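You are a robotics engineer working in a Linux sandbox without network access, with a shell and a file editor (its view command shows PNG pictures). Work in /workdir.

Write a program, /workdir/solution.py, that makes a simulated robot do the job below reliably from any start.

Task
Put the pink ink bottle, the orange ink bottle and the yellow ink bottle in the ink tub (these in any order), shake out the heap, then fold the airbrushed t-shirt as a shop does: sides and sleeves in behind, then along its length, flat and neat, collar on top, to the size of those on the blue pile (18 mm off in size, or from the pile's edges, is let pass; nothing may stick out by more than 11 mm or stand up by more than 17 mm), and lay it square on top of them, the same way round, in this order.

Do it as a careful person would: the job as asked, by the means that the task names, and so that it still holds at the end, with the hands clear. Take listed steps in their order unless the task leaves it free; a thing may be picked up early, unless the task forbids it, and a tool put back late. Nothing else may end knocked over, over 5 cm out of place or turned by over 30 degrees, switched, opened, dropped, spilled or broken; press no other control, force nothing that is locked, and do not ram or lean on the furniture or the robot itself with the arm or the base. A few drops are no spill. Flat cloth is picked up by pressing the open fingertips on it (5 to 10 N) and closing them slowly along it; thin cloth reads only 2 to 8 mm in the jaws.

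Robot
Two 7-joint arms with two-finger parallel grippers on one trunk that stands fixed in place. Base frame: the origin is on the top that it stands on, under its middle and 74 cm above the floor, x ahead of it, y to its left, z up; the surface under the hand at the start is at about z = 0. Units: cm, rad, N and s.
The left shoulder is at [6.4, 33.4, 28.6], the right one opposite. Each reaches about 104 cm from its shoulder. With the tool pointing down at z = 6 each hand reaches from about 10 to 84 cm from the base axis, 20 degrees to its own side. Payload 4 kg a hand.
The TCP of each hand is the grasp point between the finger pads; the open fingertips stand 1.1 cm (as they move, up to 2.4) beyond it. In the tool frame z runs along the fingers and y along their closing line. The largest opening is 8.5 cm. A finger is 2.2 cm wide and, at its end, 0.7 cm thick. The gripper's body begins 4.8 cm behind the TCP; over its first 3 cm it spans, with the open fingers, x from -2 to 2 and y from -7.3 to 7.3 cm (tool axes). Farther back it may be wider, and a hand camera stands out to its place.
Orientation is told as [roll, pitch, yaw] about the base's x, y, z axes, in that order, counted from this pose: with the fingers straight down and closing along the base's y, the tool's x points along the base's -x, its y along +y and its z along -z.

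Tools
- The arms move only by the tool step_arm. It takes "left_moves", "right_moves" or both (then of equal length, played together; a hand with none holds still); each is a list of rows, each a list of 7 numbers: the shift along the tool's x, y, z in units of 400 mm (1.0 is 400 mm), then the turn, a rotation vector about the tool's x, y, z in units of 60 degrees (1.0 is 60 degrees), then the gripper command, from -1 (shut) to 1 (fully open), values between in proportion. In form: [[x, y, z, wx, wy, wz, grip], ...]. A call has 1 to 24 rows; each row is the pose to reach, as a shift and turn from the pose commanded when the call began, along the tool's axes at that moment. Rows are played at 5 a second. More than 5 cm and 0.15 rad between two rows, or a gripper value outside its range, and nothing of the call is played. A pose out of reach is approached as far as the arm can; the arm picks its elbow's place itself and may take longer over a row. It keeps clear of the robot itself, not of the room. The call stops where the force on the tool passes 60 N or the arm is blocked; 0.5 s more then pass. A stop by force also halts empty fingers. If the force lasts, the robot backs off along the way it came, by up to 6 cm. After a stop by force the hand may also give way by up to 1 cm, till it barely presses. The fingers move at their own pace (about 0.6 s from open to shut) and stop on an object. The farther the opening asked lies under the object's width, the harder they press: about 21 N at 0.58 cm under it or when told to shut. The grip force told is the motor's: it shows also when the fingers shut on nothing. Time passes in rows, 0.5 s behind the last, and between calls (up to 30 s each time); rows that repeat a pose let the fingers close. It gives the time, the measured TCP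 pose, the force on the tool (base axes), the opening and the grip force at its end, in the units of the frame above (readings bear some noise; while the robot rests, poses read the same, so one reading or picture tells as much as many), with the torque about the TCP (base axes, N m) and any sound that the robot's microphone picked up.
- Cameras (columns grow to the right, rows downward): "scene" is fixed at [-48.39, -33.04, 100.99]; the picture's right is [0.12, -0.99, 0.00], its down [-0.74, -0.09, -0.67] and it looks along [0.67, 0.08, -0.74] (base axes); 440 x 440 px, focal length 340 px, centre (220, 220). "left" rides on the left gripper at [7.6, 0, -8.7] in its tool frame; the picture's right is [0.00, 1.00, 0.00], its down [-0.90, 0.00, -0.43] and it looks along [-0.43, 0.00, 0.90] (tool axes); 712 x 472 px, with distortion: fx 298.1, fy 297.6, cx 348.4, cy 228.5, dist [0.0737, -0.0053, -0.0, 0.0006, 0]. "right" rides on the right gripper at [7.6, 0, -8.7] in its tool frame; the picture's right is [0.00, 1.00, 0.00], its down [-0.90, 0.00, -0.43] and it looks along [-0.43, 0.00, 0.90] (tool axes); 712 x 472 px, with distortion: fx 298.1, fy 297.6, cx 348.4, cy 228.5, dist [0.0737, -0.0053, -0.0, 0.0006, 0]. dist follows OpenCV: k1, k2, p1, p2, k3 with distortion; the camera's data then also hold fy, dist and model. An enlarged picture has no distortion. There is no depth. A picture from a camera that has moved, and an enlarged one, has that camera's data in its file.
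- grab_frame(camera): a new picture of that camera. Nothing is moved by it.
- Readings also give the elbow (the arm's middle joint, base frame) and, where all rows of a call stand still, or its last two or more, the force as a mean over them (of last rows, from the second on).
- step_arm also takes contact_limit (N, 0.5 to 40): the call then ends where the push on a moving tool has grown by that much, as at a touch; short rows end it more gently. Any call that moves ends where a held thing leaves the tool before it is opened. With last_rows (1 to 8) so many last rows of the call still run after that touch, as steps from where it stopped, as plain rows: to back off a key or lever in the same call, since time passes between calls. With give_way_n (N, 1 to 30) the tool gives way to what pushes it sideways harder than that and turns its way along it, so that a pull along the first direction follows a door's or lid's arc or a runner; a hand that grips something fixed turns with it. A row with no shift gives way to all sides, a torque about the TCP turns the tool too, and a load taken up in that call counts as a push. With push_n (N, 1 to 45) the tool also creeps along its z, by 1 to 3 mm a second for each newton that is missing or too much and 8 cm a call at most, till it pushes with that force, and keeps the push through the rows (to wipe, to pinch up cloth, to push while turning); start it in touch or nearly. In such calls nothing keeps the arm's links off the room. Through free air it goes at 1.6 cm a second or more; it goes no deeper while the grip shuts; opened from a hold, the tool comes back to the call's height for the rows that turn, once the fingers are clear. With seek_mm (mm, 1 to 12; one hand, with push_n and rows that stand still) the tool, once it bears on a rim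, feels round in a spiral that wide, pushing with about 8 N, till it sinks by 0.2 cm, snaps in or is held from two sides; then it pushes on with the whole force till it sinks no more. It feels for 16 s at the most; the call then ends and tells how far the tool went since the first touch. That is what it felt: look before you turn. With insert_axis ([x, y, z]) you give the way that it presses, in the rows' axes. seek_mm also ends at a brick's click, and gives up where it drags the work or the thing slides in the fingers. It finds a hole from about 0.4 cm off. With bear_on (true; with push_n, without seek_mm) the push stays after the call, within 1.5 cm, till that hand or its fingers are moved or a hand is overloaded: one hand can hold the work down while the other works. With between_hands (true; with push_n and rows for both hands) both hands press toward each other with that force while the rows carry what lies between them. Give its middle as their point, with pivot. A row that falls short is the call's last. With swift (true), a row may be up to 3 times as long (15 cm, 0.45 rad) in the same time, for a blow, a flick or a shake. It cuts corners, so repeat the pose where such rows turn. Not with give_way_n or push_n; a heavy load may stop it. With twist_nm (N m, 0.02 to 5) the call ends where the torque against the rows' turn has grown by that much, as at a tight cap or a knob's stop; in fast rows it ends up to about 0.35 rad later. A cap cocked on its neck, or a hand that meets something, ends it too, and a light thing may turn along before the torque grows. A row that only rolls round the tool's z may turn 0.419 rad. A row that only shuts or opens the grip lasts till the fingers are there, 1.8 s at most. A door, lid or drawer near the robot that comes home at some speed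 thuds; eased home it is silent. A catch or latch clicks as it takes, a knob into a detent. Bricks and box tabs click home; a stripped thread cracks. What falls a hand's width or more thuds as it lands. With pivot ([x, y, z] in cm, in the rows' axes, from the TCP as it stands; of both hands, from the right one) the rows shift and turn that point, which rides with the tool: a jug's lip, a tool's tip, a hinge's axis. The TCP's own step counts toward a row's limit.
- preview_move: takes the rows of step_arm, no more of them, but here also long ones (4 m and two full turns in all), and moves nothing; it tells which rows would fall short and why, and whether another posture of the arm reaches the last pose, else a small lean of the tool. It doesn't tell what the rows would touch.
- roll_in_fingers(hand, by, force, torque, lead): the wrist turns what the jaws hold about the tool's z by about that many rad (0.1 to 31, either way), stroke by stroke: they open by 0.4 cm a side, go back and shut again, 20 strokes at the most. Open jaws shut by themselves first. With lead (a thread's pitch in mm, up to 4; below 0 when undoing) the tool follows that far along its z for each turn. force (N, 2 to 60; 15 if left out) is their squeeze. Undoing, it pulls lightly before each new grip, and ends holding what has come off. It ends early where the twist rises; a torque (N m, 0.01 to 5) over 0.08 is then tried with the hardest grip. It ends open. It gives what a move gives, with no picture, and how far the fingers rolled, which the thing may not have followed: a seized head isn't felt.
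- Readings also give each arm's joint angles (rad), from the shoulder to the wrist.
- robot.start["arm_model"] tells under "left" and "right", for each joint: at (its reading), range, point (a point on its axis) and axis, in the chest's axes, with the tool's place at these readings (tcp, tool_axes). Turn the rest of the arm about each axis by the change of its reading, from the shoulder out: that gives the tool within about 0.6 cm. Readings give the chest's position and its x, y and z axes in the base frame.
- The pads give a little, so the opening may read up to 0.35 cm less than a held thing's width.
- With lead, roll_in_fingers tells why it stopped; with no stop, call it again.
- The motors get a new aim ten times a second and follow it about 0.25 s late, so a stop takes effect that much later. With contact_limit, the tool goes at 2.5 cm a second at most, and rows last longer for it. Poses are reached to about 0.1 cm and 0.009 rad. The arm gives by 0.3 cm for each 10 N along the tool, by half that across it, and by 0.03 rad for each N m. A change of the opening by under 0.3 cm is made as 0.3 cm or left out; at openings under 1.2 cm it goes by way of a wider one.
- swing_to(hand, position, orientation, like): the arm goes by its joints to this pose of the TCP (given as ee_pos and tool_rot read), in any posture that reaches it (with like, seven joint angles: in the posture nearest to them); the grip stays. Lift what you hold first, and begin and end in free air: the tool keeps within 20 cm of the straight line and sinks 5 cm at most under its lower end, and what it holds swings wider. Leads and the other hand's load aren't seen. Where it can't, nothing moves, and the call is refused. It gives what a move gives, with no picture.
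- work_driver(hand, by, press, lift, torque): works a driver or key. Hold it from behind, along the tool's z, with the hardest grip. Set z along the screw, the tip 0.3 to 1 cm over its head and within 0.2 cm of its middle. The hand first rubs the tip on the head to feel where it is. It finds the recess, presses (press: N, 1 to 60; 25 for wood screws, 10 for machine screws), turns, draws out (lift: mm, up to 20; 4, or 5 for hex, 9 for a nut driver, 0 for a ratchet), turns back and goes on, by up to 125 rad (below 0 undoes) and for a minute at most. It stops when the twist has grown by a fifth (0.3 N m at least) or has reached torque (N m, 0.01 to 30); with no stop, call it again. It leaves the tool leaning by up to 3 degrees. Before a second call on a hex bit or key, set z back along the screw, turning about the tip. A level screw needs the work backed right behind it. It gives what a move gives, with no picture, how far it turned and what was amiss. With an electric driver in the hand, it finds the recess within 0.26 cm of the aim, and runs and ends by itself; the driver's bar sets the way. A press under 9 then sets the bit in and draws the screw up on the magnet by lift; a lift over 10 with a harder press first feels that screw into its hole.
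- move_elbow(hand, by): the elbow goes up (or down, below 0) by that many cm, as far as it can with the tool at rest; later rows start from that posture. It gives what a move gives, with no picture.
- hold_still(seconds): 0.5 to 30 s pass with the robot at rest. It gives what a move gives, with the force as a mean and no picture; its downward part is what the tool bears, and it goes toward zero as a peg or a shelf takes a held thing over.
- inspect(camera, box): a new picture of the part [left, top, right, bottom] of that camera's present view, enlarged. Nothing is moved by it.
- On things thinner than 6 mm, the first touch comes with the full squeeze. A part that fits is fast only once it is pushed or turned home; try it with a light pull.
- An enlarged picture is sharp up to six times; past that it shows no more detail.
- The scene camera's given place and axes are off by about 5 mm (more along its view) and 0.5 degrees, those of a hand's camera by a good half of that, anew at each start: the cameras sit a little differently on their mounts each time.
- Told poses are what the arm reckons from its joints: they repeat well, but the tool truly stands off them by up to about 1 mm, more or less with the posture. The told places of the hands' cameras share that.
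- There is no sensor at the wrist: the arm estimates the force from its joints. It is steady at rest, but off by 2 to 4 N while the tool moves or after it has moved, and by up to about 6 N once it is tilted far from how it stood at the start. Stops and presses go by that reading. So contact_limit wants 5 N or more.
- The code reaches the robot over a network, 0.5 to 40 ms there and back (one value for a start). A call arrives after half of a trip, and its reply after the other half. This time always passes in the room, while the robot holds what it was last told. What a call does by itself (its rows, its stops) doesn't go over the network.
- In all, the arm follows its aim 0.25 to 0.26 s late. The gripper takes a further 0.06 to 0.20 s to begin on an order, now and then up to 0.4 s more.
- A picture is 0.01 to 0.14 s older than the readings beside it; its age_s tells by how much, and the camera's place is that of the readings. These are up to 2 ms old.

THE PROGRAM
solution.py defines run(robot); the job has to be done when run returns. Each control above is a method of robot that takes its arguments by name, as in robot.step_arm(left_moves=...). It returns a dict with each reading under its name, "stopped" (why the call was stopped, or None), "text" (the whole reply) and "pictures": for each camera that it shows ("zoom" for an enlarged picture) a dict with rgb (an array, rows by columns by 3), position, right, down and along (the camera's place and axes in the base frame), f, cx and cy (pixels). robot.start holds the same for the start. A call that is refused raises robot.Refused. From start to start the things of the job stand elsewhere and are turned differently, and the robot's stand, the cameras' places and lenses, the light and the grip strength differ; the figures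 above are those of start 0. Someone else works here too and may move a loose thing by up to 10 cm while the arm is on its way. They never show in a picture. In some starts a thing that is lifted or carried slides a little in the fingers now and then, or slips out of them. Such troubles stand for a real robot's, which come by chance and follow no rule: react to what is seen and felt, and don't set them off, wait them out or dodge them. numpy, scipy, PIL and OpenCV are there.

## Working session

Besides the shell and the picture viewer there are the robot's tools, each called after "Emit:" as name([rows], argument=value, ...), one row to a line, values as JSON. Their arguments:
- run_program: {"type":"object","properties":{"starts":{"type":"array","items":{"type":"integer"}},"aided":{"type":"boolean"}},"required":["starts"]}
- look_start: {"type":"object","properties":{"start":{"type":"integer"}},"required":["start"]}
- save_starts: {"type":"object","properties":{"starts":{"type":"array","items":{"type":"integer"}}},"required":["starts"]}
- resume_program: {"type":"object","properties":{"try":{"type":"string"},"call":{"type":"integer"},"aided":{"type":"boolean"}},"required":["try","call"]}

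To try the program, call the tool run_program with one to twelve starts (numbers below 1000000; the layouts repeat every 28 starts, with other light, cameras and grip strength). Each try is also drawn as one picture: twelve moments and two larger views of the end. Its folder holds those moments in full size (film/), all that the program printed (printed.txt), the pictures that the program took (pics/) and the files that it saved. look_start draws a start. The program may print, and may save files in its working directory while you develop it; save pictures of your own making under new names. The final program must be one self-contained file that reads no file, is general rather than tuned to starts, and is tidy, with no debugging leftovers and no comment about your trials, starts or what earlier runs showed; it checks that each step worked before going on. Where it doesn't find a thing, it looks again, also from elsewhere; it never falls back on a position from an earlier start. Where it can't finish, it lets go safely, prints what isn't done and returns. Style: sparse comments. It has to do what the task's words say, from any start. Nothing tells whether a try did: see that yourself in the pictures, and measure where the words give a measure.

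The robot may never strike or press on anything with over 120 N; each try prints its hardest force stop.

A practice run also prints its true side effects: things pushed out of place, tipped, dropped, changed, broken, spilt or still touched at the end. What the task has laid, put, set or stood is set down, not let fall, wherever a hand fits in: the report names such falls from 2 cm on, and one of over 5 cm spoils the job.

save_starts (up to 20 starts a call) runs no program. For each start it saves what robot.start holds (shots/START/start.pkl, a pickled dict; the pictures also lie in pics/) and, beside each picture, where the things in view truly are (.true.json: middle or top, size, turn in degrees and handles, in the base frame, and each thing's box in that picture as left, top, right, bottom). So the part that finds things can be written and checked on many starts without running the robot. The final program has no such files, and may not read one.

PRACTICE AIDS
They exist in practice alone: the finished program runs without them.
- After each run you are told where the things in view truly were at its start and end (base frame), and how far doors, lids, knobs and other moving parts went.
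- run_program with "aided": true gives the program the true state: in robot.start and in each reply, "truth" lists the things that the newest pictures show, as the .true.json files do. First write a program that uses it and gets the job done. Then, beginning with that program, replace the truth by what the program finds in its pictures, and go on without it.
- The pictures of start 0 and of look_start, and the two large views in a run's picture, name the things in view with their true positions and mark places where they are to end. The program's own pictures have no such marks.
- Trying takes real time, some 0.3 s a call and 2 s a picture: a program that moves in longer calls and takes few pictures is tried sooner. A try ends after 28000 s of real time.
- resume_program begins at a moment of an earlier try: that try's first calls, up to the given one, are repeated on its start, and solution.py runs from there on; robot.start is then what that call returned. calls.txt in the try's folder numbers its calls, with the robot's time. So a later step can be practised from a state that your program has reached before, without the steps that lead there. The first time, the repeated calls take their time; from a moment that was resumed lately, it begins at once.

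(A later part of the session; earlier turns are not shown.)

```bash
cd /workdir; cat src/p1*.py src/p2*.py
```

```text
"""Tidy the ink bottles away, shake out the t-shirt, fold it and lay it on the pile.

Lengths are in cm, angles in rad, all in the base frame. A hand's state is the vector
[x, y, z, yaw, lean x, lean y, opening]: yaw is where the camera side faces, lean is
the tilt of the fingers from straight down.
"""
import itertools

import cv2
import numpy as np
from scipy import ndimage, optimize, sparse, spatial
from scipy.sparse.csgraph import dijkstra
from scipy.spatial.transform import Rotation

HANDS = ('left', 'right')
OTHER = {'left': 'right', 'right': 'left'}
SHOULDER = {'left': np.array([6., 33., 28.58]), 'right': np.array([6., -33., 28.58])}
JOINT_SIGN = {'left': np.array([-1, 1, 1, 1, 1, 1, 1]), 'right': np.array([1, 1, -1, 1, -1, 1, -1])}
JOINT_RANGE = np.array([3., 2.17, 3., 2.53, 3., 2.04, 3.])
UPPER_ARM, FOREARM, WRIST_TO_TCP = 42.08, 31.43, 30.95
UPRIGHT = 12.5  # an elbow that stands nearer than this to straight over its shoulder swivels freely
OPEN = 8.5
CAMERA_AT = np.array([7.6, 0., -8.7])
CAMERA_AXES = np.array([[0., 1., 0.], [-.903, 0., -.43], [-.43, 0., .903]])
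MAST = np.array([[-.5 - .266 * (z - 12), 0., z, 2.8] for z in range(12, 80, 5)] + [[-14., 0., 88., 11.]])


class Failed(Exception):
    """A step that cannot be completed."""


class GiveUp(Exception):
    """The job cannot be finished."""


class Missed(Failed):
    """A step that left the shirt much as it was, and can be tried again after a look."""


class Slipped(Failed):
    """A hand has lost what it held."""


# ---------------------------------------------------------------- geometry

def norm(v):
    return np.linalg.norm(v, axis=-1)


def unit(v):
    v = np.asarray(v, float)
    return v / (norm(v)[..., None] + 1e-9)


def wrap(a):
    return (a + np.pi) % (2 * np.pi) - np.pi


def heading(a):
    return np.stack([np.cos(a), np.sin(a)], -1)


def angle(v):
    v = np.asarray(v)
    return np.arctan2(v[..., 1], v[..., 0])


def perp(v):
    v = np.asarray(v)
    return np.stack([-v[..., 1], v[..., 0]], -1)


def at_height(xy, z):
    xy = np.asarray(xy, float)[..., :2]
    return np.concatenate([xy, np.broadcast_to(z, xy.shape[:-1])[..., None]], -1)


def product(*ranges):
    return np.stack(np.meshgrid(*ranges, indexing='ij'), -1).reshape(-1, len(ranges)).astype(float)


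def to_world(frame, local):
    """Points given in a frame [x, y, angle], in the base frame."""
    frame, local = np.asarray(frame, float), np.asarray(local, float)
    e = heading(frame[..., 2])
    return frame[..., :2] + local[..., :1] * e + local[..., 1:2] * perp(e)


def to_local(frame, points):
    frame = np.asarray(frame, float)
    e, d = heading(frame[..., 2]), np.asarray(points, float)[..., :2] - frame[..., :2]
    return np.stack([(d * e).sum(-1), (d * perp(e)).sum(-1)], -1)


def shifted(frame, local, turn=0.):
    """The frame whose origin is a point of this frame, turned that much further."""
    return at_height(to_world(frame, local), np.asarray(frame)[..., 2] + turn)


def rot(x, y, z):
    v = np.stack(np.broadcast_arrays(x, y, z), -1).astype(float)
    return Rotation.from_rotvec(v.reshape(-1, 3)).as_matrix().reshape(v.shape[:-1] + (3, 3))


def state(xy, z, yaw, lean=(0., 0.), opening=OPEN):
    xy, lean = np.asarray(xy, float), np.asarray(lean, float)
    return np.stack(np.broadcast_arrays(xy[..., 0], xy[..., 1], z, yaw, lean[..., 0], lean[..., 1], opening),
                    -1).astype(float)


def changed(s, shift=(0., 0., 0.), z=None, opening=None):
    s = np.array(s, float)
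    s[..., :len(shift)] += shift
    if z is not None:
        s[..., 2] = z
    if opening is not None:
        s[..., 6] = opening
    return s


def tool_axes(s):
    return rot(s[..., 5], -s[..., 4], 0) @ rot(0, 0, s[..., 3]) * [1, -1, -1]


def state_of(position, axes, near, opening):
    """The state with these tool axes whose yaw lies nearest to a given one."""
    lean = unit(axes[..., :2, 2]) * np.arccos(np.clip(-axes[..., 2, 2], -1, 1))[..., None]
    yaw = angle((rot(-lean[..., 1], lean[..., 0], 0) @ axes)[..., :2, 0])
    return state(position, position[..., 2], near + wrap(yaw - near), lean, opening)


def azimuth(hand, xy):
    return angle(np.asarray(xy)[..., :2] - SHOULDER[hand][:2])


def tip_length(opening):
    """How far the fingertips stand beyond the TCP."""
    return 2.4 - 1.3 * (np.maximum(np.asarray(opening) - 1., 0) / 7.5) ** 2.15


def tips_of(s):
    """The place on the bench under the shut fingertips."""
    return s[..., :2] + tip_length(0.) * np.sinc(norm(s[..., 4:6]) / np.pi)[..., None] * s[..., 4:6]


# ---------------------------------------------------------------- the arms and the room

HAND_BALLS = np.array([  # x, y, share of the opening added to y, z, radius (tool frame)
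    [0, 0, 0, -31, 6.], [0, 0, 0, -24, 4.9], [0, 0, 0, -18, 4.7], [0, 0, 0, -12, 4.2], [0, 0, 0, -8.5, 3.6],
    [5.5, 3, 0, -17, 2.4], [5.5, -3, 0, -17, 2.4], [7.4, 0, 0, -10, 2.8],
    [0, 3.6, .18, -7, 2.2], [0, -3.6, -.18, -7, 2.2], [0, 1.3, .5, -3, 1.4], [0, -1.3, -.5, -3, 1.4],
    [0, .4, .5, .3, 1.], [0, -.4, -.5, .3, 1.]])
BALL_RADII = np.r_[7.5, 7., 7., 7., 7.8, 6., 5.5, 5.5, HAND_BALLS[:, 4]]


def arm_balls(hand, s, elbow):
    """The centres of the balls that fill the arm."""
    shoulder, axes = SHOULDER[hand], tool_axes(s)
    wrist = s[..., :3] - WRIST_TO_TCP * axes[..., 2]
    local = np.stack(np.broadcast_arrays(HAND_BALLS[:, 0], HAND_BALLS[:, 1] + HAND_BALLS[:, 2] * s[..., 6:],
                                         HAND_BALLS[:, 3]), -1)
    return np.concatenate([
        shoulder + (elbow - shoulder)[..., None, :] * np.linspace(0, 1, 5)[:, None],
        elbow[..., None, :] + (wrist - elbow)[..., None, :] * np.array([.25, .5, .75])[:, None],
        s[..., None, :3] + local @ np.swapaxes(axes, -1, -2)], -2)


def posture(hand, s):
    """The joint angles and balls of the arm with its elbow up, and the slack to its limits."""
    axes = tool_axes(s)
    v = s[..., :3] - WRIST_TO_TCP * axes[..., 2] - SHOULDER[hand]
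    reach, q1 = norm(v), angle(v)
    q4 = np.arccos(np.clip((reach ** 2 - UPPER_ARM ** 2 - FOREARM ** 2) / (2 * UPPER_ARM * FOREARM), -1, 1))
    q2 = np.arctan2(norm(v[..., :2]), v[..., 2]) - np.arctan2(FOREARM * np.sin(q4), UPPER_ARM + FOREARM * np.cos(q4))
    m = rot(0, -q2 - q4, 0) @ rot(0, 0, -q1) @ axes
    side = np.where(m[..., 0, 2] < 0, -1, 1)
    q5, q6 = angle(side[..., None] * m[..., :2, 2]), side * np.arccos(np.clip(m[..., 2, 2], -1, 1))
    q7 = np.arctan2(-side * m[..., 2, 1], side * m[..., 2, 0])
    elbow = SHOULDER[hand] + UPPER_ARM * at_height(heading(q1) * np.sin(q2)[..., None], np.cos(q2))
    twist = np.where(np.abs(q6) < .5, np.abs(wrap(q5 + q7)) + .3, np.abs(q7))
    joints = np.min([2.7 - np.abs(q1), 2.1 - q2, 2. - np.abs(q6), 2.85 - twist, 3.3 - np.abs(s[..., 3] - q1)], 0)
    slack = np.min([1.5 * (72.8 - reach), 1.5 * (reach - 25.), norm(v[..., :2]) - 12., 25 * joints], 0)
    return np.stack([q1, q2, 0 * q1, q4, q5, q6, q7], -1) * JOINT_SIGN[hand], arm_balls(hand, s, elbow), slack


def follow(hand, joints, rows):
    """The balls and the slack along the rows, for an arm that moves its joints as little as it can."""
    q, elbows, slack = np.array(joints) * JOINT_SIGN[hand], [], []
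    for place, goal in zip(rows[:, :3] - SHOULDER[hand], tool_axes(rows) * [-1, -1, 1]):
        for share in (1 / 4, 1 / 3, 1 / 2, 1.):
            axes, points, spins = np.eye(3), [np.zeros(3)], []
            for i, length in enumerate((0, 0, UPPER_ARM, 0, FOREARM, 0, WRIST_TO_TCP)):
                c, s = np.cos(q[i]), np.sin(q[i])
                spins.append(axes[:, 2 - i % 2])
                axes = axes @ ([[c, 0, s], [0, 1, 0], [-s, 0, c]] if i % 2 else [[c, -s, 0], [s, c, 0], [0, 0, 1]])
                points.append(points[-1] + length * axes[:, 2])
            jacobian = np.hstack([np.cross(spins, points[-1] - points[:-1]) / 100, spins]).T
            turn = goal @ axes.T
            error = np.r_[(place - points[-1]) / 100, (turn - turn.T)[[2, 0, 1], [1, 2, 0]] / 2]
            q = q + share * jacobian.T @ np.linalg.solve(jacobian @ jacobian.T + 1e-5 * np.eye(6), error)
        elbows.append(SHOULDER[hand] + points[3])
        slack.append(25 * (JOINT_RANGE - np.abs(q)).min())
    return arm_balls(hand, rows, np.array(elbows)), np.array(slack)


def arm_gap(balls, other):
    gap = norm(balls[..., :, None, :] - other[..., None, :, :]) - BALL_RADII[:, None] - BALL_RADII
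    return gap.min((-1, -2)) - 2.5


class Block:
    """An upright prism on the bench: a rectangle with rounded corners, and a height."""

    def __init__(self, frame, size, height, radius=0.):
        self.frame, self.size = np.array(frame, float), np.array(size, float)
        self.height, self.radius = height, radius

    @property
    def xy(self):
        return self.frame[:2]

    def distance(self, xy):
        d = np.abs(to_local(self.frame, xy)) - self.size / 2
        return norm(np.maximum(d, 0)) + np.minimum(d.max(-1), 0) - self.radius

    def corners(self):
        return to_world(self.frame, np.array([[1, 1], [-1, 1], [-1, -1], [1, -1]]) * (self.size / 2 + self.radius))

    def rim(self):
        """Points all round it, in its own frame."""
        points = product(*(np.linspace(-half, half, 2 + int(half / 3)) for half in self.size / 2))
        return points[(np.abs(points) > self.size / 2 - .1).any(1)]

    def at(self, frame):
        return Block(frame, self.size, self.height, self.radius)


class Lump:
    """An upright prism round some points of the bench."""
    NORMALS = heading(np.arange(16) * np.pi / 8)

    def __init__(self, points, height):
        self.xy, self.reach, self.height = points.mean(0), (points @ self.NORMALS.T).max(0), height

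    def distance(self, xy):
        return (np.asarray(xy)[..., :2] @ self.NORMALS.T - self.reach).max(-1)


class Room:
    """The bench, the walls along it and whatever stands on it."""

    def __init__(self, bench, walls):
        self.bench, self.walls = bench, walls
        self.things = {'mast': Block([-2, 0, 0], [12, 2], 12.5, 3.5)}
        for hand in HANDS:
            self.things[hand] = Block([*SHOULDER[hand][:2], 0], [0, 0], 28., 5.2)

    def wall_gap(self, xy):
        across = to_local(self.bench.frame, xy)[..., 1]
        return np.min([self.bench.size[1] / 2 - side * across for side in self.walls], 0)

    def free(self, xy, overhang=0., ignore=()):
        """How far a point on the bench is from everything that cloth should not lie on."""
        gaps = [thing.distance(xy) for name, thing in self.things.items() if name not in ignore]
        return np.min(gaps + [self.wall_gap(xy), overhang - self.bench.distance(xy)], 0)

    def clearance(self, hand, balls, ignore=()):
        """The gap between an arm and the room; near the bench and low things less of it is needed."""
        far, radii = balls[..., 3:, :], BALL_RADII[3:]
        elbow = balls[..., 4, :]
        swivel = .4 * np.maximum(UPRIGHT - norm(elbow[..., :2] - SHOULDER[hand][:2]), 0)
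        gaps = [(self.wall_gap(far) - radii).min(-1) - .7, self.wall_gap(elbow) - BALL_RADII[4] - .7 - swivel,
                3 * (balls[..., :-4, 2] - BALL_RADII[:-4]).min(-1)]
        for name, thing in self.things.items():
            if name not in ignore:
                side, above = thing.distance(far[..., 2:, :]), far[..., 2:, 2] - thing.height
                gap = (np.hypot(np.maximum(side, 0), np.maximum(above, 0)) - radii[2:]).min(-1)
                gaps.append(gap - 1. if thing.height > 12 else 2 * gap)
        up = unit(MAST[-2, :3] - MAST[0, :3])
        nearest = MAST[0, :3] + np.clip((far - MAST[0, :3]) @ up, 0, 70)[..., None] * up
        mast = np.minimum(norm(far - nearest) - MAST[0, 3], norm(far - MAST[-1, :3]) - MAST[-1, 3])
        gaps += [(mast - radii).min(-1) - 1.5, (norm(far - SHOULDER[OTHER[hand]]) - radii).min(-1) - 9.]
        return np.min(gaps, 0)

    def margin(self, hand, s, other=None, ignore=()):
        """The least of the arm's slack to its limits and its clearance from the room and the other arm's balls."""
        _, balls, slack = posture(hand, s)
        margin = np.minimum(slack, self.clearance(hand, balls, ignore))
        return margin if other is None else np.minimum(margin, arm_gap(balls, other))


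def subdivide(keys, step=4.6, turn=.135):
    """Rows that lead through the key states of one or both hands, in step with each other."""
    keys = {hand: np.asarray(k, float) for hand, k in keys.items()}
    counts = 1
    for k in keys.values():
        turns = Rotation.from_matrix(tool_axes(k[:-1] + .01 * np.diff(k, axis=0)) @ np.swapaxes(tool_axes(k[:-1]), 1, 2))
        needed = np.maximum(norm(np.diff(k[:, :3], axis=0)) / step, 100 * turns.magnitude() / turn)
        counts = np.maximum(counts, np.ceil(needed - 1e-6).astype(int))
    return {hand: np.concatenate([np.linspace(a, b, n + 1)[1:] for a, b, n in zip(k, k[1:], counts)])
            for hand, k in keys.items()}


def arc(hand, a, b, radius=None, n=7):
    """Key states from a to b that swing round the shoulder."""
    centre, t = SHOULDER[hand][:2], np.linspace(0, 1, n)
    az = np.linspace(azimuth(hand, a), azimuth(hand, b), n)
    r = np.linspace(norm(a[:2] - centre), norm(b[:2] - centre), n)
    if radius is not None:
        r += (radius - r) * np.minimum(1, 3 * np.minimum(t, 1 - t))
    keys = np.linspace(a, b, n)
    keys[:, :2] = centre + r[:, None] * heading(az)
    lean = np.linspace(to_local([0, 0, az[0]], a[4:6]), to_local([0, 0, az[-1]], b[4:6]), n)
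    keys[:, 4:6] = lean[:, :1] * heading(az) + lean[:, 1:] * perp(heading(az))
    return keys


LEANS = product(np.arange(-.45, 1.55, .15), [-.5, -.25, 0., .25, .5])


def fit_leans(room, hand, keys, fixed=(0,), other=None, ignore=(), wish=0.):
    """The keys with smooth leans, as near the wished ones as keeps the arm clear and in reach, and their cost."""
    keys = np.asarray(keys, float)
    out = heading(azimuth(hand, keys))[:, None]
    options = np.repeat(keys[:, None], len(LEANS), 1)
    wish = np.broadcast_to(wish, (len(keys), 2))[:, None]
    options[..., 4:6] = wish + LEANS[:, :1] * out + LEANS[:, 1:] * perp(out)
    options[..., :2] += tips_of(keys)[:, None] - tips_of(options)
    for i in fixed:
        options[i] = keys[i]
    margin = room.margin(hand, options, None if other is None else other[..., None, :, :], ignore)
    cost = norm(options[..., 4:6] - wish) ** 2 + .12 * np.maximum(5 - margin, 0) ** 2
    total, links = cost[0], []
    for i in range(1, len(keys)):
        length = max(norm(keys[i, :3] - keys[i - 1, :3]), 1.)
        step = total[:, None] + 40 / length * norm(options[i - 1, :, None, 4:6] - options[i, None, :, 4:6]) ** 2
        links.append(step.argmin(0))
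        total = step.min(0) + cost[i]
    chosen = [total.argmin()]
    for link in links[::-1]:
        chosen.append(link[chosen[-1]])
    return options[np.arange(len(keys)), chosen[::-1]], total.min()


# ---------------------------------------------------------------- pictures

INKS = {'pink': (175, 228), 'orange': (250, 295), 'yellow': (295, 328)}  # hue, degrees


class View:
    """A picture with its camera; colours are told relative to the green of the bench."""

    def __init__(self, picture, hand=None, bench_colour=None):
        self.rgb = np.asarray(picture['rgb'])
        self.position = np.array(picture['position'], float)
        self.axes = np.array([picture[k] for k in ('right', 'down', 'along')], float)
        self.focal = np.array([picture['f'], picture.get('fy') or picture['f']])
        self.centre = np.array([picture['cx'], picture['cy']])
        self.dist = np.zeros(5) if picture.get('dist') is None else np.array(picture['dist'], float)
        self.hand, self.hiders = hand, np.zeros((0, 4))
        smooth = cv2.GaussianBlur(self.rgb.astype(np.float32), (0, 0), .8)
        red, green, blue = np.moveaxis(smooth, -1, 0)
        clipped = (blue > 247) & (blue > green - 5) & (green > red + 30)
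        blue[clipped] = np.maximum(blue, 1.85 * green - .85 * red)[clipped]
        log = np.log(smooth + 6)
        self.light = log.mean(-1)
        colour = np.stack([2 * log[..., 1] - log[..., 0] - log[..., 2], log[..., 2] - log[..., 0]], -1)
        self.bench_colour = self._bench_colour(colour, bench_colour)
        self.green, self.blue = np.moveaxis(colour - self.bench_colour, -1, 0)

    def _bench_colour(self, colour, known):
        colour = colour[::3, ::3][self.light[::3, ::3] > 3.9]
        estimate = known
        if known is None:
            greenish = colour[(colour[:, 0] > .24) & (np.abs(colour[:, 1] - .08) < .28)]
            estimate = np.median(greenish, 0) if len(greenish) > 300 else np.array([.37, .08])
        for _ in range(3):
            near = colour[norm(colour - estimate) < .11]
            if len(near) > 800:
                estimate = np.median(near, 0)
        return estimate

    def pixel(self, points):
        d = (np.asarray(points, float) - self.position) @ self.axes.T
        xy = d[..., :2] / np.maximum(d[..., 2:], 1e-3)
        r2 = np.minimum((xy ** 2).sum(-1, keepdims=True), 4)
        xy = xy * (1 + self.dist[0] * r2 + self.dist[1] * r2 ** 2)
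        return np.clip(xy * self.focal + self.centre, -9999, 9999)

    def ray(self, pixels):
        seen = (np.asarray(pixels, float) - self.centre) / self.focal
        xy = seen
        for _ in range(8):
            r2 = (xy ** 2).sum(-1, keepdims=True)
            xy = seen / (1 + self.dist[0] * r2 + self.dist[1] * r2 ** 2)
        return unit(at_height(xy, 1.) @ self.axes)

    def ground(self, pixels, z=0.):
        ray = self.ray(pixels)
        return self.position[:2] + ray[..., :2] * (z - self.position[2]) / np.minimum(ray[..., 2:], -1e-3)

    def sample(self, layer, points):
        uv = self.pixel(points)
        return ndimage.map_coordinates(np.asarray(layer, np.float32), [uv[..., 1], uv[..., 0]], order=1)

    def sees(self, points):
        points = np.asarray(points, float)
        uv = self.pixel(points)
        seen = ((uv >= 1) & (uv <= np.array(self.rgb.shape[1::-1]) - 2)).all(-1)
        d = points[seen] - self.position
        clear = past_fingers(d @ self.axes.T) if self.hand else np.ones(len(d), bool)
        length, rays = norm(d), unit(d)
        for *centre, radius in self.hiders:
            offset = np.array(centre) - self.position
            along = rays @ offset
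            nearest = np.clip(along, 0, length)
            clear &= offset @ offset - nearest * (2 * along - nearest) > radius ** 2
        seen[seen] = clear
        return seen

    def behind(self, block, xy):
        """Whether the block stands on these points of the bench or hides them."""
        rise = np.linspace(0, block.height, 5 if block.height > 6 else 3) / self.position[2]
        return np.min([block.distance(xy + share * (self.position[:2] - xy)) for share in rise], 0) < .4

    def bench(self):
        return (np.abs(self.green) < .15) & (np.abs(self.blue) < .15)

    def shirt_blue(self):
        """From 0 on the bench to 1 on the shirts."""
        return np.clip((self.blue - .6 * self.green) / .42, 0, 1)

    def grey(self):
        return (np.abs(self.green + .35) < .19) & (np.abs(self.blue + .05) < .2)

    def inked(self, ink=None):
        """Where the picture is strongly pink, orange or yellow, or has one of these inks' hue."""
        green, blue = self.green + .35, self.blue + .09
        if ink is None:
            return (np.hypot(green, blue) > .55) & (blue < -.1) & (blue < -.8 * green)
        hue = np.degrees(np.arctan2(blue, green)) % 360
        return (np.hypot(green, blue) > .85) & (hue > INKS[ink][0]) & (hue < INKS[ink][1])

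    def shirt(self):
        return np.maximum(self.shirt_blue(), self.inked())


def past_fingers(d):
    """Whether directions in a hand camera's axes pass the open gripper."""
    x, y = np.abs(d[..., 0]) / np.maximum(d[..., 2], 1e-3), d[..., 1] / np.maximum(d[..., 2], 1e-3)
    return (d[..., 2] > 0) & ((y < .12) | ((x < .29) & (y < .55)) | ((x > .7) & (y < .36)))


class Grid:
    """A top-down raster of part of the bench."""

    def __init__(self, points, border, cell):
        points = np.asarray(points, float).reshape(-1, 2)
        self.origin, self.cell = points.min(0) - border, cell
        rows, columns = np.ceil((np.ptp(points, axis=0) + 2 * border) / cell).astype(int)
        self.xy = self.origin + cell * product(range(rows), range(columns)).reshape(rows, columns, 2)

    def sample(self, layer, xy, outside=0.):
        index = (np.asarray(xy, float)[..., :2] - self.origin) / self.cell
        flat = index.reshape(-1, 2).T
        return ndimage.map_coordinates(np.asarray(layer, np.float32), flat, order=1, cval=outside).reshape(index.shape[:-1])

    def disc(self, radius):
        size = 2 * int(round(radius / self.cell)) + 1
        return cv2.getStructuringElement(cv2.MORPH_ELLIPSE, (size, size))

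    def opened(self, mask, radius):
        return cv2.morphologyEx(mask.astype(np.uint8), cv2.MORPH_OPEN, self.disc(radius)) > 0

    def closed(self, mask, radius):
        return cv2.morphologyEx(mask.astype(np.uint8), cv2.MORPH_CLOSE, self.disc(radius)) > 0

    def parts(self, mask, least):
        """The connected parts of at least that area, largest first."""
        labels, _ = ndimage.label(mask)
        areas = np.bincount(labels.ravel())[1:] * self.cell ** 2
        return [labels == i + 1 for i in np.argsort(-areas) if areas[i] >= least]

    def area(self, mask):
        return mask.sum() * self.cell ** 2

    def outline(self, mask):
        contours, _ = cv2.findContours(mask.astype(np.uint8), cv2.RETR_EXTERNAL, cv2.CHAIN_APPROX_NONE)
        return self.origin + self.cell * max(contours, key=len)[:, 0, ::-1]

    def depth(self, mask):
        """Signed distance from the mask's edge, positive inside."""
        return self.cell * (ndimage.distance_transform_edt(mask) - ndimage.distance_transform_edt(~mask) + .5 - mask)


class Mosaic:
    """Views laid over a grid at height z; steep and near views count most, and blocks hide what is behind them."""

    def __init__(self, grid, views, z=0., blocks=()):
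        points = at_height(grid.xy, z)
        self.parts, total = [], np.zeros(points.shape[:2])
        for view in views:
            seen = view.sees(points)
            for block in blocks:
                near = seen & (block.distance(grid.xy) < 1 + block.height * norm(view.position - points) / view.position[2])
                seen[near] = ~view.behind(block, grid.xy[near])
            d = view.position - points[seen]
            weight = (view.focal[0] / 5 / norm(d) * (d[:, 2] / norm(d)) ** 2) ** 4
            self.parts.append((view, seen, view.pixel(points[seen]).T[::-1], weight))
            total[seen] += weight
        self.seen, self.total = total > 0, np.maximum(total, 1e-12)

    def __call__(self, layer_of):
        merged = np.zeros_like(self.total)
        for view, seen, pixels, weight in self.parts:
            merged[seen] += weight * ndimage.map_coordinates(np.asarray(layer_of(view), np.float32), pixels, order=1)
        return merged / self.total


def block_round(points, height):
    """The smallest rectangle round the points, its first axis the longer one."""
    centre, size, turn = cv2.minAreaRect(np.asarray(points, np.float32))
    if size[0] < size[1]:
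        size, turn = size[::-1], turn + 90
    return Block([*centre, np.radians(turn)], size, height)


def find_bench(views):
    """The bench's top, and the long sides of it that may have a wall (a wall shades the top beside it)."""
    grid = Grid([[-110, -130], [130, 130]], 0, .5)
    parts = grid.parts(grid.opened(Mosaic(grid, views)(View.bench) > .5, 1.5), 300)
    if not parts:
        raise Failed('the bench is not in sight')
    bench = block_round(np.concatenate([grid.outline(part) for part in parts]), 0.)
    half, shade = bench.size / 2, {}
    for side in (-1, 1):
        along = np.arange(5 - half[0], half[0] - 5)
        rim, inner = (at_height(to_world(bench.frame, product(along, [side * (half[1] - inset)])), 0.) for inset in (2, 16))
        darker = []
        for view in views:
            good = np.all([view.sees(p) & (view.sample(view.bench(), p) > .5) for p in (rim, inner)], 0)
            darker.extend((view.sample(view.light, inner) - view.sample(view.light, rim))[good])
        shade[side] = np.median(darker) if len(darker) > 10 else 0.
        if any(side * to_local(bench.frame, view.position)[1] > half[1] + 2 for view in views):
            shade[side] = -1.
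    return bench, [side for side in shade if shade[side] > shade[-side] - .05]



def fit_rectangle(grid, evidence, size, height, free_size=False):
    """The rectangle that best parts the evidence (1 thing, -1 not, 0 unseen), and how well it does."""
    def weights(distance):
        return np.where(distance < -2, .3, -np.tanh(distance / .25) * (distance < 2))

    evidence, best = evidence.astype(np.float32), None
    patch = Grid([[0, 0]], grid.cell * np.ceil((norm(size) / 2 + 2) / grid.cell), grid.cell)
    for turn in np.arange(24) * np.pi / 24:
        kernel = weights(Block([0, 0, turn], size, 0).distance(patch.xy)).astype(np.float32)
        score = cv2.filter2D(evidence, -1, kernel, borderType=cv2.BORDER_CONSTANT)
        if best is None or score.max() > best[0]:
            best = score.max(), [*grid.xy.reshape(-1, 2)[score.argmax()], turn]
    near = Block(best[1], size, 0).distance(grid.xy) < 5
    xy, evidence = grid.xy[near], evidence[near]

    def block(p):
        return Block(best[1] + p[:3] * [1, 1, .1], size + (p[3:] if free_size else 0), height)

    def misfit(p):
        w = weights(block(p).distance(xy))
        return -(w @ evidence) / np.abs(w).sum()

    count = 5 if free_size else 3
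    simplex = np.vstack([np.zeros(count), .6 * np.eye(count)])
    fit = optimize.minimize(misfit, simplex[0], method='Nelder-Mead',
                            options={'initial_simplex': simplex, 'xatol': .04, 'fatol': 1e-3})
    return block(fit.x), -fit.fun
```

```bash
cd /workdir; cat src/p3*.py src/p9*.py; cat dev/e15.py; cat dev/mk.sh; cat dev/xlog.py
```

```text
# ---------------------------------------------------------------- moving and looking

class Script(dict):
    """Rows of states for one or both hands, built up piece by piece."""

    def __init__(self, start):
        super().__init__({hand: np.zeros((0, 7)) for hand in start})
        self.last = {hand: np.array(s, float) for hand, s in start.items()}

    def to(self, keys, step=4.6, turn=.135):
        keys = {hand: np.vstack([self.last[hand], keys[hand]]) for hand in self}
        for hand, rows in subdivide(keys, step, turn).items():
            self[hand], self.last[hand] = np.vstack([self[hand], rows]), rows[-1]
        return self

    def by(self, shift=(0., 0., 0.), z=None, opening=None, step=4.6):
        return self.to({hand: changed(s, shift, z, opening) for hand, s in self.last.items()}, step)

    def wait(self, rows):
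        for _ in range(rows):
            self.by()
        return self


class Rig:
    """The robot: keeps track of what each hand was told, and plans its moves through free air."""

    def __init__(self, robot):
        self.robot, self.reading = robot, dict(robot.start)
        self.aim, self.colours, self.room, self.posts = {}, {}, None, {}
        for hand in HANDS:
            self.aim[hand] = self.measured(hand)

    def measured(self, hand):
        r = self.reading
        axes = Rotation.from_euler('xyz', r[hand + '_tool_rot']).as_matrix() * [-1, 1, -1]
        position = np.array(r[hand + '_ee_pos'], float)
        if hand in self.aim:
            near, opening = self.aim[hand][3], self.aim[hand][6]
        else:
            near = azimuth(hand, position) - .8 * JOINT_SIGN[hand][6] * r[hand + '_joint angles'][6]
            opening = min(self.width(hand), OPEN)
        return state_of(position, axes, near, opening)

    def width(self, hand):
        return self.reading[hand + '_width']

    def force(self, hand):
        return np.array(self.reading[hand + '_force'], float)

    def call(self, tool, **arguments):
        reply = getattr(self.robot, tool)(**arguments)
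        self.reading.update(reply)
        return reply

    def script(self, *hands):
        return Script({hand: self.aim[hand] for hand in hands})

    def balls(self, hand):
        return arm_balls(hand, self.aim[hand], np.array(self.reading[hand + '_elbow'], float))

    def play(self, rows, **options):
        """Plays the hands' rows; returns why they were stopped, or None."""
        scale = 3 if options.get('swift') else 1
        while len(next(iter(rows.values()))):
            rows, moves = self.script(*rows).to(rows, 4.9 * scale, .145 * scale), {}
            for hand in rows:
                now, axes = rows[hand][:24], tool_axes(self.aim[hand])
                turn = Rotation.from_matrix(axes.T @ tool_axes(now)).as_rotvec()
                moves[hand + '_moves'] = np.hstack([(now[:, :3] - self.aim[hand][:3]) @ axes / 40, turn / (np.pi / 3),
                                                    np.clip(2 * now[:, 6:] / OPEN - 1, -1, 1)]).tolist()
            stopped = self.call('step_arm', **moves, **options)['stopped']
            done = len(now)
            if stopped:
                done = 1 + sum(norm(r[:24, :3] - self.reading[hand + '_ee_pos']) for hand, r in rows.items()).argmin()
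            for hand in rows:
                self.aim[hand] = rows[hand][done - 1].copy()
                error = self.measured(hand) - self.aim[hand]
                if stopped or 'push_n' in options or norm(error[:3]) > 1.2 or norm(error[3:6]) > .06:
                    self.aim[hand] += error
                elif self.aim[hand][2] > 8 and self.aim[hand][6] > 3:
                    self.aim[hand] += .5 * error
            if stopped and 'left the tool' not in stopped:
                if 'arm was blocked' in stopped:
                    self.lift_elbows(rows)
                return stopped
            if stopped and min(self.aim[hand][6] for hand in rows) < 1:
                raise Slipped(stopped)
            rows = {hand: r[done:] for hand, r in rows.items()}
        return None

    def lift_elbows(self, hands):
        for hand in hands:
            if posture(hand, self.aim[hand])[1][4, 2] > self.reading[hand + '_elbow'][2] + 4:
                self.call('move_elbow', hand=hand, by=25.)

    def margin(self, rows, ignore=(), alone=False, drift=False):
        """Row by row, the least margin of the moving hands, with their elbows up or drifting as they will."""
        arms = {hand: follow(hand, self.reading[hand + '_joint angles'], r) if drift else posture(hand, r)[1:]
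                for hand, r in rows.items()}
        gaps = [np.minimum(slack, self.room.clearance(hand, balls, ignore)) for hand, (balls, slack) in arms.items()]
        if not alone:
            gaps.append(arm_gap(*(arms[hand][0] if hand in arms else self.balls(hand) for hand in HANDS)))
        return np.min(gaps, 0)

    def astray(self, rows, ignore):
        """The rows at which an elbow would have drifted toward something."""
        astray = self.margin(rows, ignore, drift=True) < np.minimum(self.margin(rows, ignore), 3.) - 1.
        for hand, r in rows.items():
            elbows = posture(hand, r)[1][3:, 4]
            astray[3:] |= (norm(elbows[:, :2] - SHOULDER[hand][:2]) < UPRIGHT) & (self.room.wall_gap(elbows) < 20)
        return astray

    def skim(self, rows, ignore=()):
        """Plays rows along the bench for as long as the elbows keep clear."""
        total, done = len(next(iter(rows.values()))), 0
        while done < total:
            rest = {hand: r[done:done + 24] for hand, r in rows.items()}
            astray = self.astray(rest, ignore)
            count = max(astray.argmax() - 1, 3 * (done == 0)) if astray.any() else min(len(astray), 20)
            if count < 1:
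                break
            stopped = self.play({hand: r[:count] for hand, r in rest.items()})
            if stopped:
                self.play(self.script(*rows).by((0, 0, 9), opening=OPEN))
                raise Failed(stopped)
            done += count

    def glide(self, rows, ignore=()):
        """Plays rows through free air, pausing to lift an elbow that would drift into something."""
        while len(next(iter(rows.values()))):
            astray = self.astray(rows, ignore)
            count = len(astray)
            if astray.any():
                aloft = np.flatnonzero(np.min([r[:, 2] for r in rows.values()], 0) > 8)
                before = aloft[aloft < astray.argmax() - 1]
                count = 1 + (before[-1] if len(before) else astray.argmax() + 1)
            stopped = self.play({hand: r[:count] for hand, r in rows.items()})
            if stopped:
                raise Failed(stopped)
            rows = {hand: r[count:] for hand, r in rows.items()}
            if count < len(astray):
                for hand in rows:
                    self.settle(hand, 2.5)

    def settle(self, hand, allowed=5.):
        """Brings a wandering elbow back up."""
        joints, balls, _ = posture(hand, self.aim[hand])
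        twisted = np.abs(joints - self.reading[hand + '_joint angles']).max() > 1.2 and abs(joints[5]) > .4
        if self.aim[hand][2] > 8 and (twisted or norm(balls[4] - self.reading[hand + '_elbow']) > allowed):
            self.swing(hand, self.aim[hand])

    def let_go(self, hand, low=3.5):
        """Lowers what the hand may still hold, opens it and takes it up."""
        try:
            if self.aim[hand][6] < 1:
                self.play(self.script(hand).wait(2))
            if self.aim[hand][6] < 1 and self.width(hand) > .15 and self.aim[hand][2] > low:
                self.play(self.script(hand).by(z=min(self.aim[hand][2], low + 11)))
                self.play(self.script(hand).by(z=low, step=.5), contact_limit=7)
        except Slipped:
            pass
        self.play(self.script(hand).by(opening=max(self.aim[hand][6], 5.)).wait(2)
                  .by(z=max(self.aim[hand][2], low + 12)).by(opening=OPEN))

    def unwind(self):
        """Rolls each hand until its camera faces away from its shoulder, the middle of the wrist's range."""
        keys = {}
        for hand in HANDS:
            keys[hand] = self.aim[hand].copy()
            keys[hand][3], keys[hand][6] = azimuth(hand, keys[hand]), OPEN
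        self.play(self.script(*HANDS).to(keys))

    def way(self, hand, goal, other, floor=0., ignore=()):
        """The shortest way to a state that clears the room and the other arm's balls, and its margin."""
        start = self.aim[hand]
        ends = self.room.margin(hand, np.array([start, goal]), other, ignore)
        need, best = min(2.5, ends.min() - .2), None
        lowest = max(floor, min(start[2], goal[2]) + 3, 10.)
        options = [[goal]] if min(start[2], goal[2]) >= max(floor, 10.) else []
        for radius in (None, 52., 62.):
            for z in (lowest, max(lowest, 20.), max(lowest, 30.), max(lowest, 42.)):
                a, b = changed(start, z=max(start[2], z)), changed(goal, z=max(goal[2], z))
                a[6] = goal[6] if start[6] > goal[6] > 3 else start[6]
                options.append(np.vstack([arc(hand, a, b, radius), goal]))
        for refit in (False, True):
            for keys in options[::3] if refit else options:
                if refit:
                    keys = fit_leans(self.room, hand, np.vstack([start, keys]), (0, -1), other, ignore)[0][1:]
                script = Script({hand: start}).to({hand: keys})
                margin = self.room.margin(hand, script[hand], other, ignore).min()
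                score = 30 * min(margin - need, 0) - len(script[hand])
                if best is None or score > best[0]:
                    best = score, script, margin
            if best[2] >= need:
                break
        return best[1], best[2] - min(need, 0.)

    def travel(self, hand, goal, floor=0., ignore=(), sight=None, gap=1.):
        """Takes a hand to a state through free air; the other arm first makes room if it has to."""
        script, margin = self.way(hand, goal, self.balls(OTHER[hand]), floor, ignore)
        if margin < gap or sight is not None:
            alone, free = self.way(hand, goal, None, floor, ignore)
            if self.make_room(OTHER[hand], (alone if free > margin + .5 else script)[hand], sight):
                script, margin = self.way(hand, goal, self.balls(OTHER[hand]), floor, ignore)
        if margin < -.5:
            raise Failed(f'the {hand} arm finds no clear way')
        self.glide(script, ignore)
        if norm(self.aim[hand][:3] - goal[:3]) > 1 and self.aim[hand][2] > 8:
            self.swing(hand, goal)
        if norm(self.aim[hand][:3] - goal[:3]) > 1:
            raise Failed(f'the {hand} arm did not get there')

    def swing(self, hand, goal):
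        orientation = Rotation.from_matrix(tool_axes(goal) * [-1, 1, -1]).as_euler('xyz')
        try:
            self.call('swing_to', hand=hand, position=goal[:3].tolist(), orientation=orientation.tolist(),
                      like=posture(hand, goal)[0].tolist())
        except self.robot.Refused:
            return
        self.aim[hand] = self.measured(hand)

    def posts_of(self, hand):
        """Clear states high over the bench, to look from or to wait at."""
        if hand not in self.posts:
            az, r, z, out, side, roll = product(np.arange(-2.4, 2.5, .2), [34, 43, 52, 61, 70, 79], [26, 38, 50, 62, 72],
                                                [.1, .4, .7, 1.], [-.4, 0, .4], [-1.6, -.8, 0, .8, 1.6]).T
            e = heading(az)
            posts = state(SHOULDER[hand][:2] + r[:, None] * e, z, az + roll, out[:, None] * e + side[:, None] * perp(e))
            posts = posts[self.room.bench.distance(posts) < 12]
            self.posts[hand] = posts[self.room.margin(hand, posts) > 4]
        return self.posts[hand]

    def effort(self, hand, states):
        d = states - self.aim[hand]
        return np.maximum(norm(d[..., :3]), 33 * norm(d[..., 3:6]))

    def make_room(self, hand, rows, sight=None):
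        """Moves an idle hand off the other arm's rows and its lines of sight; says whether it had to."""
        busy = posture(OTHER[hand], rows[np.linspace(0, len(rows) - 1, min(len(rows), 14)).astype(int)])[1]

        def room_left(balls):
            gap = np.min([arm_gap(balls, b) for b in busy], 0)
            if sight is not None:
                gap = np.minimum(gap, (norm(balls[..., 3:, None, :] - sight) - BALL_RADII[3:, None]).min((-1, -2)))
            return gap

        if room_left(self.balls(hand)) > 3:
            return False
        posts = self.posts_of(hand)
        posts = posts[np.abs(posts[:, 3] - azimuth(hand, posts)) < .1][::2]
        score = np.minimum(room_left(posture(hand, posts)[1]), 12) - .03 * self.effort(hand, posts)
        for goal in posts[np.argsort(-score)[:40:4]]:
            script, margin = self.way(hand, changed(goal, opening=OPEN * (self.aim[hand][6] > 1)), self.balls(OTHER[hand]))
            if margin > 0:
                self.glide(script)
                self.settle(hand)
                return True
        return False

    def view(self, camera, picture=None):
        picture = picture or self.call('grab_frame', camera=camera)['pictures'][camera]
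        view = View(picture, camera if camera in HANDS else None, self.colours.get(camera))
        self.colours[camera] = view.bench_colour
        hiders = [MAST, [[-2, 0, 6, 8.5]]]
        for hand in HANDS:
            balls = np.column_stack([self.balls(hand), BALL_RADII])
            hiders += [balls[:5] if hand == camera else balls, [[*SHOULDER[hand][:2], z, 5.8] for z in range(2, 27, 6)]]
        view.hiders = np.concatenate(hiders)
        return view

    def sight(self, hand, posts, points):
        """How well each point is seen from each post: 0 if hidden, more if near and from above."""
        axes = tool_axes(posts)
        eye = posts[:, :3] + axes @ CAMERA_AT
        d = points - eye[:, None]
        local = d @ (axes @ CAMERA_AXES.T)
        x, y = (local[..., i] / np.maximum(local[..., 2], 1e-3) for i in (0, 1))
        seen = (local[..., 2] > 0) & (np.abs(x) < 1.) & (y > -.68) & ((y < .09) | ((np.abs(x) < .25) & (y < .48)))
        length = norm(d)
        for foot, radius in [(SHOULDER[h][:2], 8.) for h in HANDS] + [(np.array([-2., 0.]), 5.)]:
            t = np.clip(((foot - eye[:, None, :2]) * d[..., :2]).sum(-1) / (norm(d[..., :2]) ** 2 + 1e-6), 0, 1)
            nearest = eye[:, None] + t[..., None] * d
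            seen &= (norm(nearest[..., :2] - foot) > radius) | (t > .97)
        return seen * (d[..., 2] / length) ** 2 * (50 / length) ** .5

    def look(self, points, hands=HANDS, avoid=(), apart=.17):
        """Goes where the points are best seen from, that angle apart from the views to avoid, and returns the view."""
        options = []
        for hand in hands:
            posts = self.posts_of(hand)
            sight = self.sight(hand, posts, points)
            score = (sight > 0).mean(1) * 2 + sight.mean(1) - .0012 * self.effort(hand, posts)
            bearings = unit(posts[:, :3] + tool_axes(posts) @ CAMERA_AT - points.mean(0))
            for view in avoid:
                score -= 1.5 * apart * (norm(bearings - unit(view.position - points.mean(0))) < apart)
            options += [(score[i], hand, posts[i]) for i in np.argsort(-score)[:12:3]]
        for _, hand, post in sorted(options, key=lambda option: -option[0]):
            eye = post[:3] + tool_axes(post) @ CAMERA_AT
            some = points[np.linspace(0, len(points) - 1, min(len(points), 12)).astype(int)]
            try:
                self.travel(hand, post, sight=np.linspace(eye, some, 8).reshape(-1, 3))
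            except Failed:
                continue
            return self.view(hand)
        raise Failed('no place to look from')

    def survey(self, views, thorough):
        """Adds views from both hands until every part of the bench has been seen about that well."""
        half = self.room.bench.size / 2
        spots = at_height(to_world(self.room.bench.frame, product(np.linspace(-half[0] - 3, half[0] + 3, 24),
                                                                 np.linspace(2 - half[1], half[1] - 2, 11))), 0.)
        spots = spots[self.room.free(spots, 9) > 1]
        known = np.zeros(len(spots))
        for _ in range(5):
            options = []
            for hand in HANDS:
                posts = self.posts_of(hand)[::3]
                gain = np.maximum(np.minimum(self.sight(hand, posts, spots), thorough) - known, 0).mean(1)
                gain -= .0002 * self.effort(hand, posts)
                options += [(gain[i], hand, posts[i]) for i in np.argsort(-gain)[:9:3]]
            for gain, hand, post in sorted(options, key=lambda option: -option[0]):
                if gain < .012:
                    return
                try:
                    self.travel(hand, post)
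                except Failed:
                    continue
                views.append(self.view(hand))
                known = np.maximum(known, self.sight(hand, post[None], spots)[0] * views[-1].sees(spots))
                break



# ---------------------------------------------------------------- the job

def run(robot):
    rig = Rig(robot)
    to_do = ['put the ink bottles in the tub', 'shake out the t-shirt, fold it and lay it neatly on the pile']
    try:
        look_round(rig)
        note('room', rig)
        tidy_bottles(rig)
        del to_do[0]
        note('checkpoint bottles')
        if Folder(rig).fold_and_stack():
            del to_do[0]
        to_do.append('make sure that the bottles are still in the tub')
        tidy_bottles(rig)
        del to_do[-1]
    except (Failed, GiveUp, robot.Refused) as trouble:
        print('Stopped:', trouble)
    for hand in HANDS:
        if rig.aim[hand][6] < OPEN or rig.aim[hand][2] < 14:
            rig.let_go(hand)
    print('Not done: ' + '; '.join(to_do) if to_do else 'Done.')
_set, _take = set_bottle, take_bottle
DROPPED = []
def take_bottle(rig, ink, hand, take):
    ok = _take(rig, ink, hand, take)
    if ok and len(DROPPED) < 2 and ink not in DROPPED:
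        DROPPED.append(ink); rng = np.random.default_rng(K + len(DROPPED)); s = rig.aim[hand].copy()
        options = np.repeat(s[None], 16, 0); options[:, 4:6] += .6 * heading(rng.uniform(0, 7, 16)); options[:, 2] = 8.2
        m = rig.room.margin(hand, options, rig.balls(OTHER[hand])); goal = options[np.minimum(m, 1).argmax()]
        rig.play(rig.script(hand).to({hand: [changed(goal, z=20), goal]}).by(opening=OPEN).wait(3).by(z=22).wait(8))
        raise Slipped('test')
    return ok
def body(robot):
    rig = Rig(robot); look_round(rig); note('room', rig); tidy_bottles(rig); _print('bottles done')
run = guarded(body)
#!/bin/bash
# usage: mk.sh "starts list" limit parts...
cd /workdir; S=$1; L=$2; shift; shift
cat "$@" > solution.py; echo "STARTS=[$S]; LIMIT=$L" >> solution.py; python -m py_compile solution.py && wc -l solution.py

import time, json, pickle, traceback, sys
T0 = time.time()
LOGF = None
def say(*a):
    global LOGF
    if LOGF is None: LOGF = open('log.txt', 'a')
    np.set_printoptions(precision=2, suppress=True, linewidth=200)
    __import__("builtins").print(*a, file=LOGF, flush=True)
_call = Rig.call
NCALL = [0]
def _logged(self, tool, **a):
    r = _call(self, tool, **a); NCALL[0] += 1; l = self.reading
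    n = max([len(v) for k, v in a.items() if k.endswith('_moves')] + [0])
    o = {k: v for k, v in a.items() if not k.endswith('_moves') and k not in ('like', 'orientation', 'position')}
    hs = [h for h in HANDS if h + '_moves' in a or a.get('hand') == h]
    say(f"[{NCALL[0]} t={l['t']:.1f} R={time.time()-T0:.0f}] {tool[:4]} {n or ''} {o or ''}", *[f"|{h[0]} {l[h+'_ee_pos']} F{l[h+'_force']} w{l[h+'_width']} e{np.round(l[h+'_elbow']).astype(int).tolist()}" for h in hs], ('STOP ' + r['stopped'][:110]) if r.get('stopped') else '')
    tx = r.get('text', '')
    if any(w in tx for w in ('short', 'sound', 'thud', 'reach')): say('   TEXT', ' | '.join(x for x in tx.split('\n') if any(w in x for w in ('short', 'sound', 'thud', 'reach')))[:300])
    return r
Rig.call = _logged
def truth(rig, name):
    return [t for t in rig.reading.get('truth', []) if t['name'] == name]
def dump(name, obj):
    pickle.dump(obj, open(name + '.pkl', 'wb'))
```

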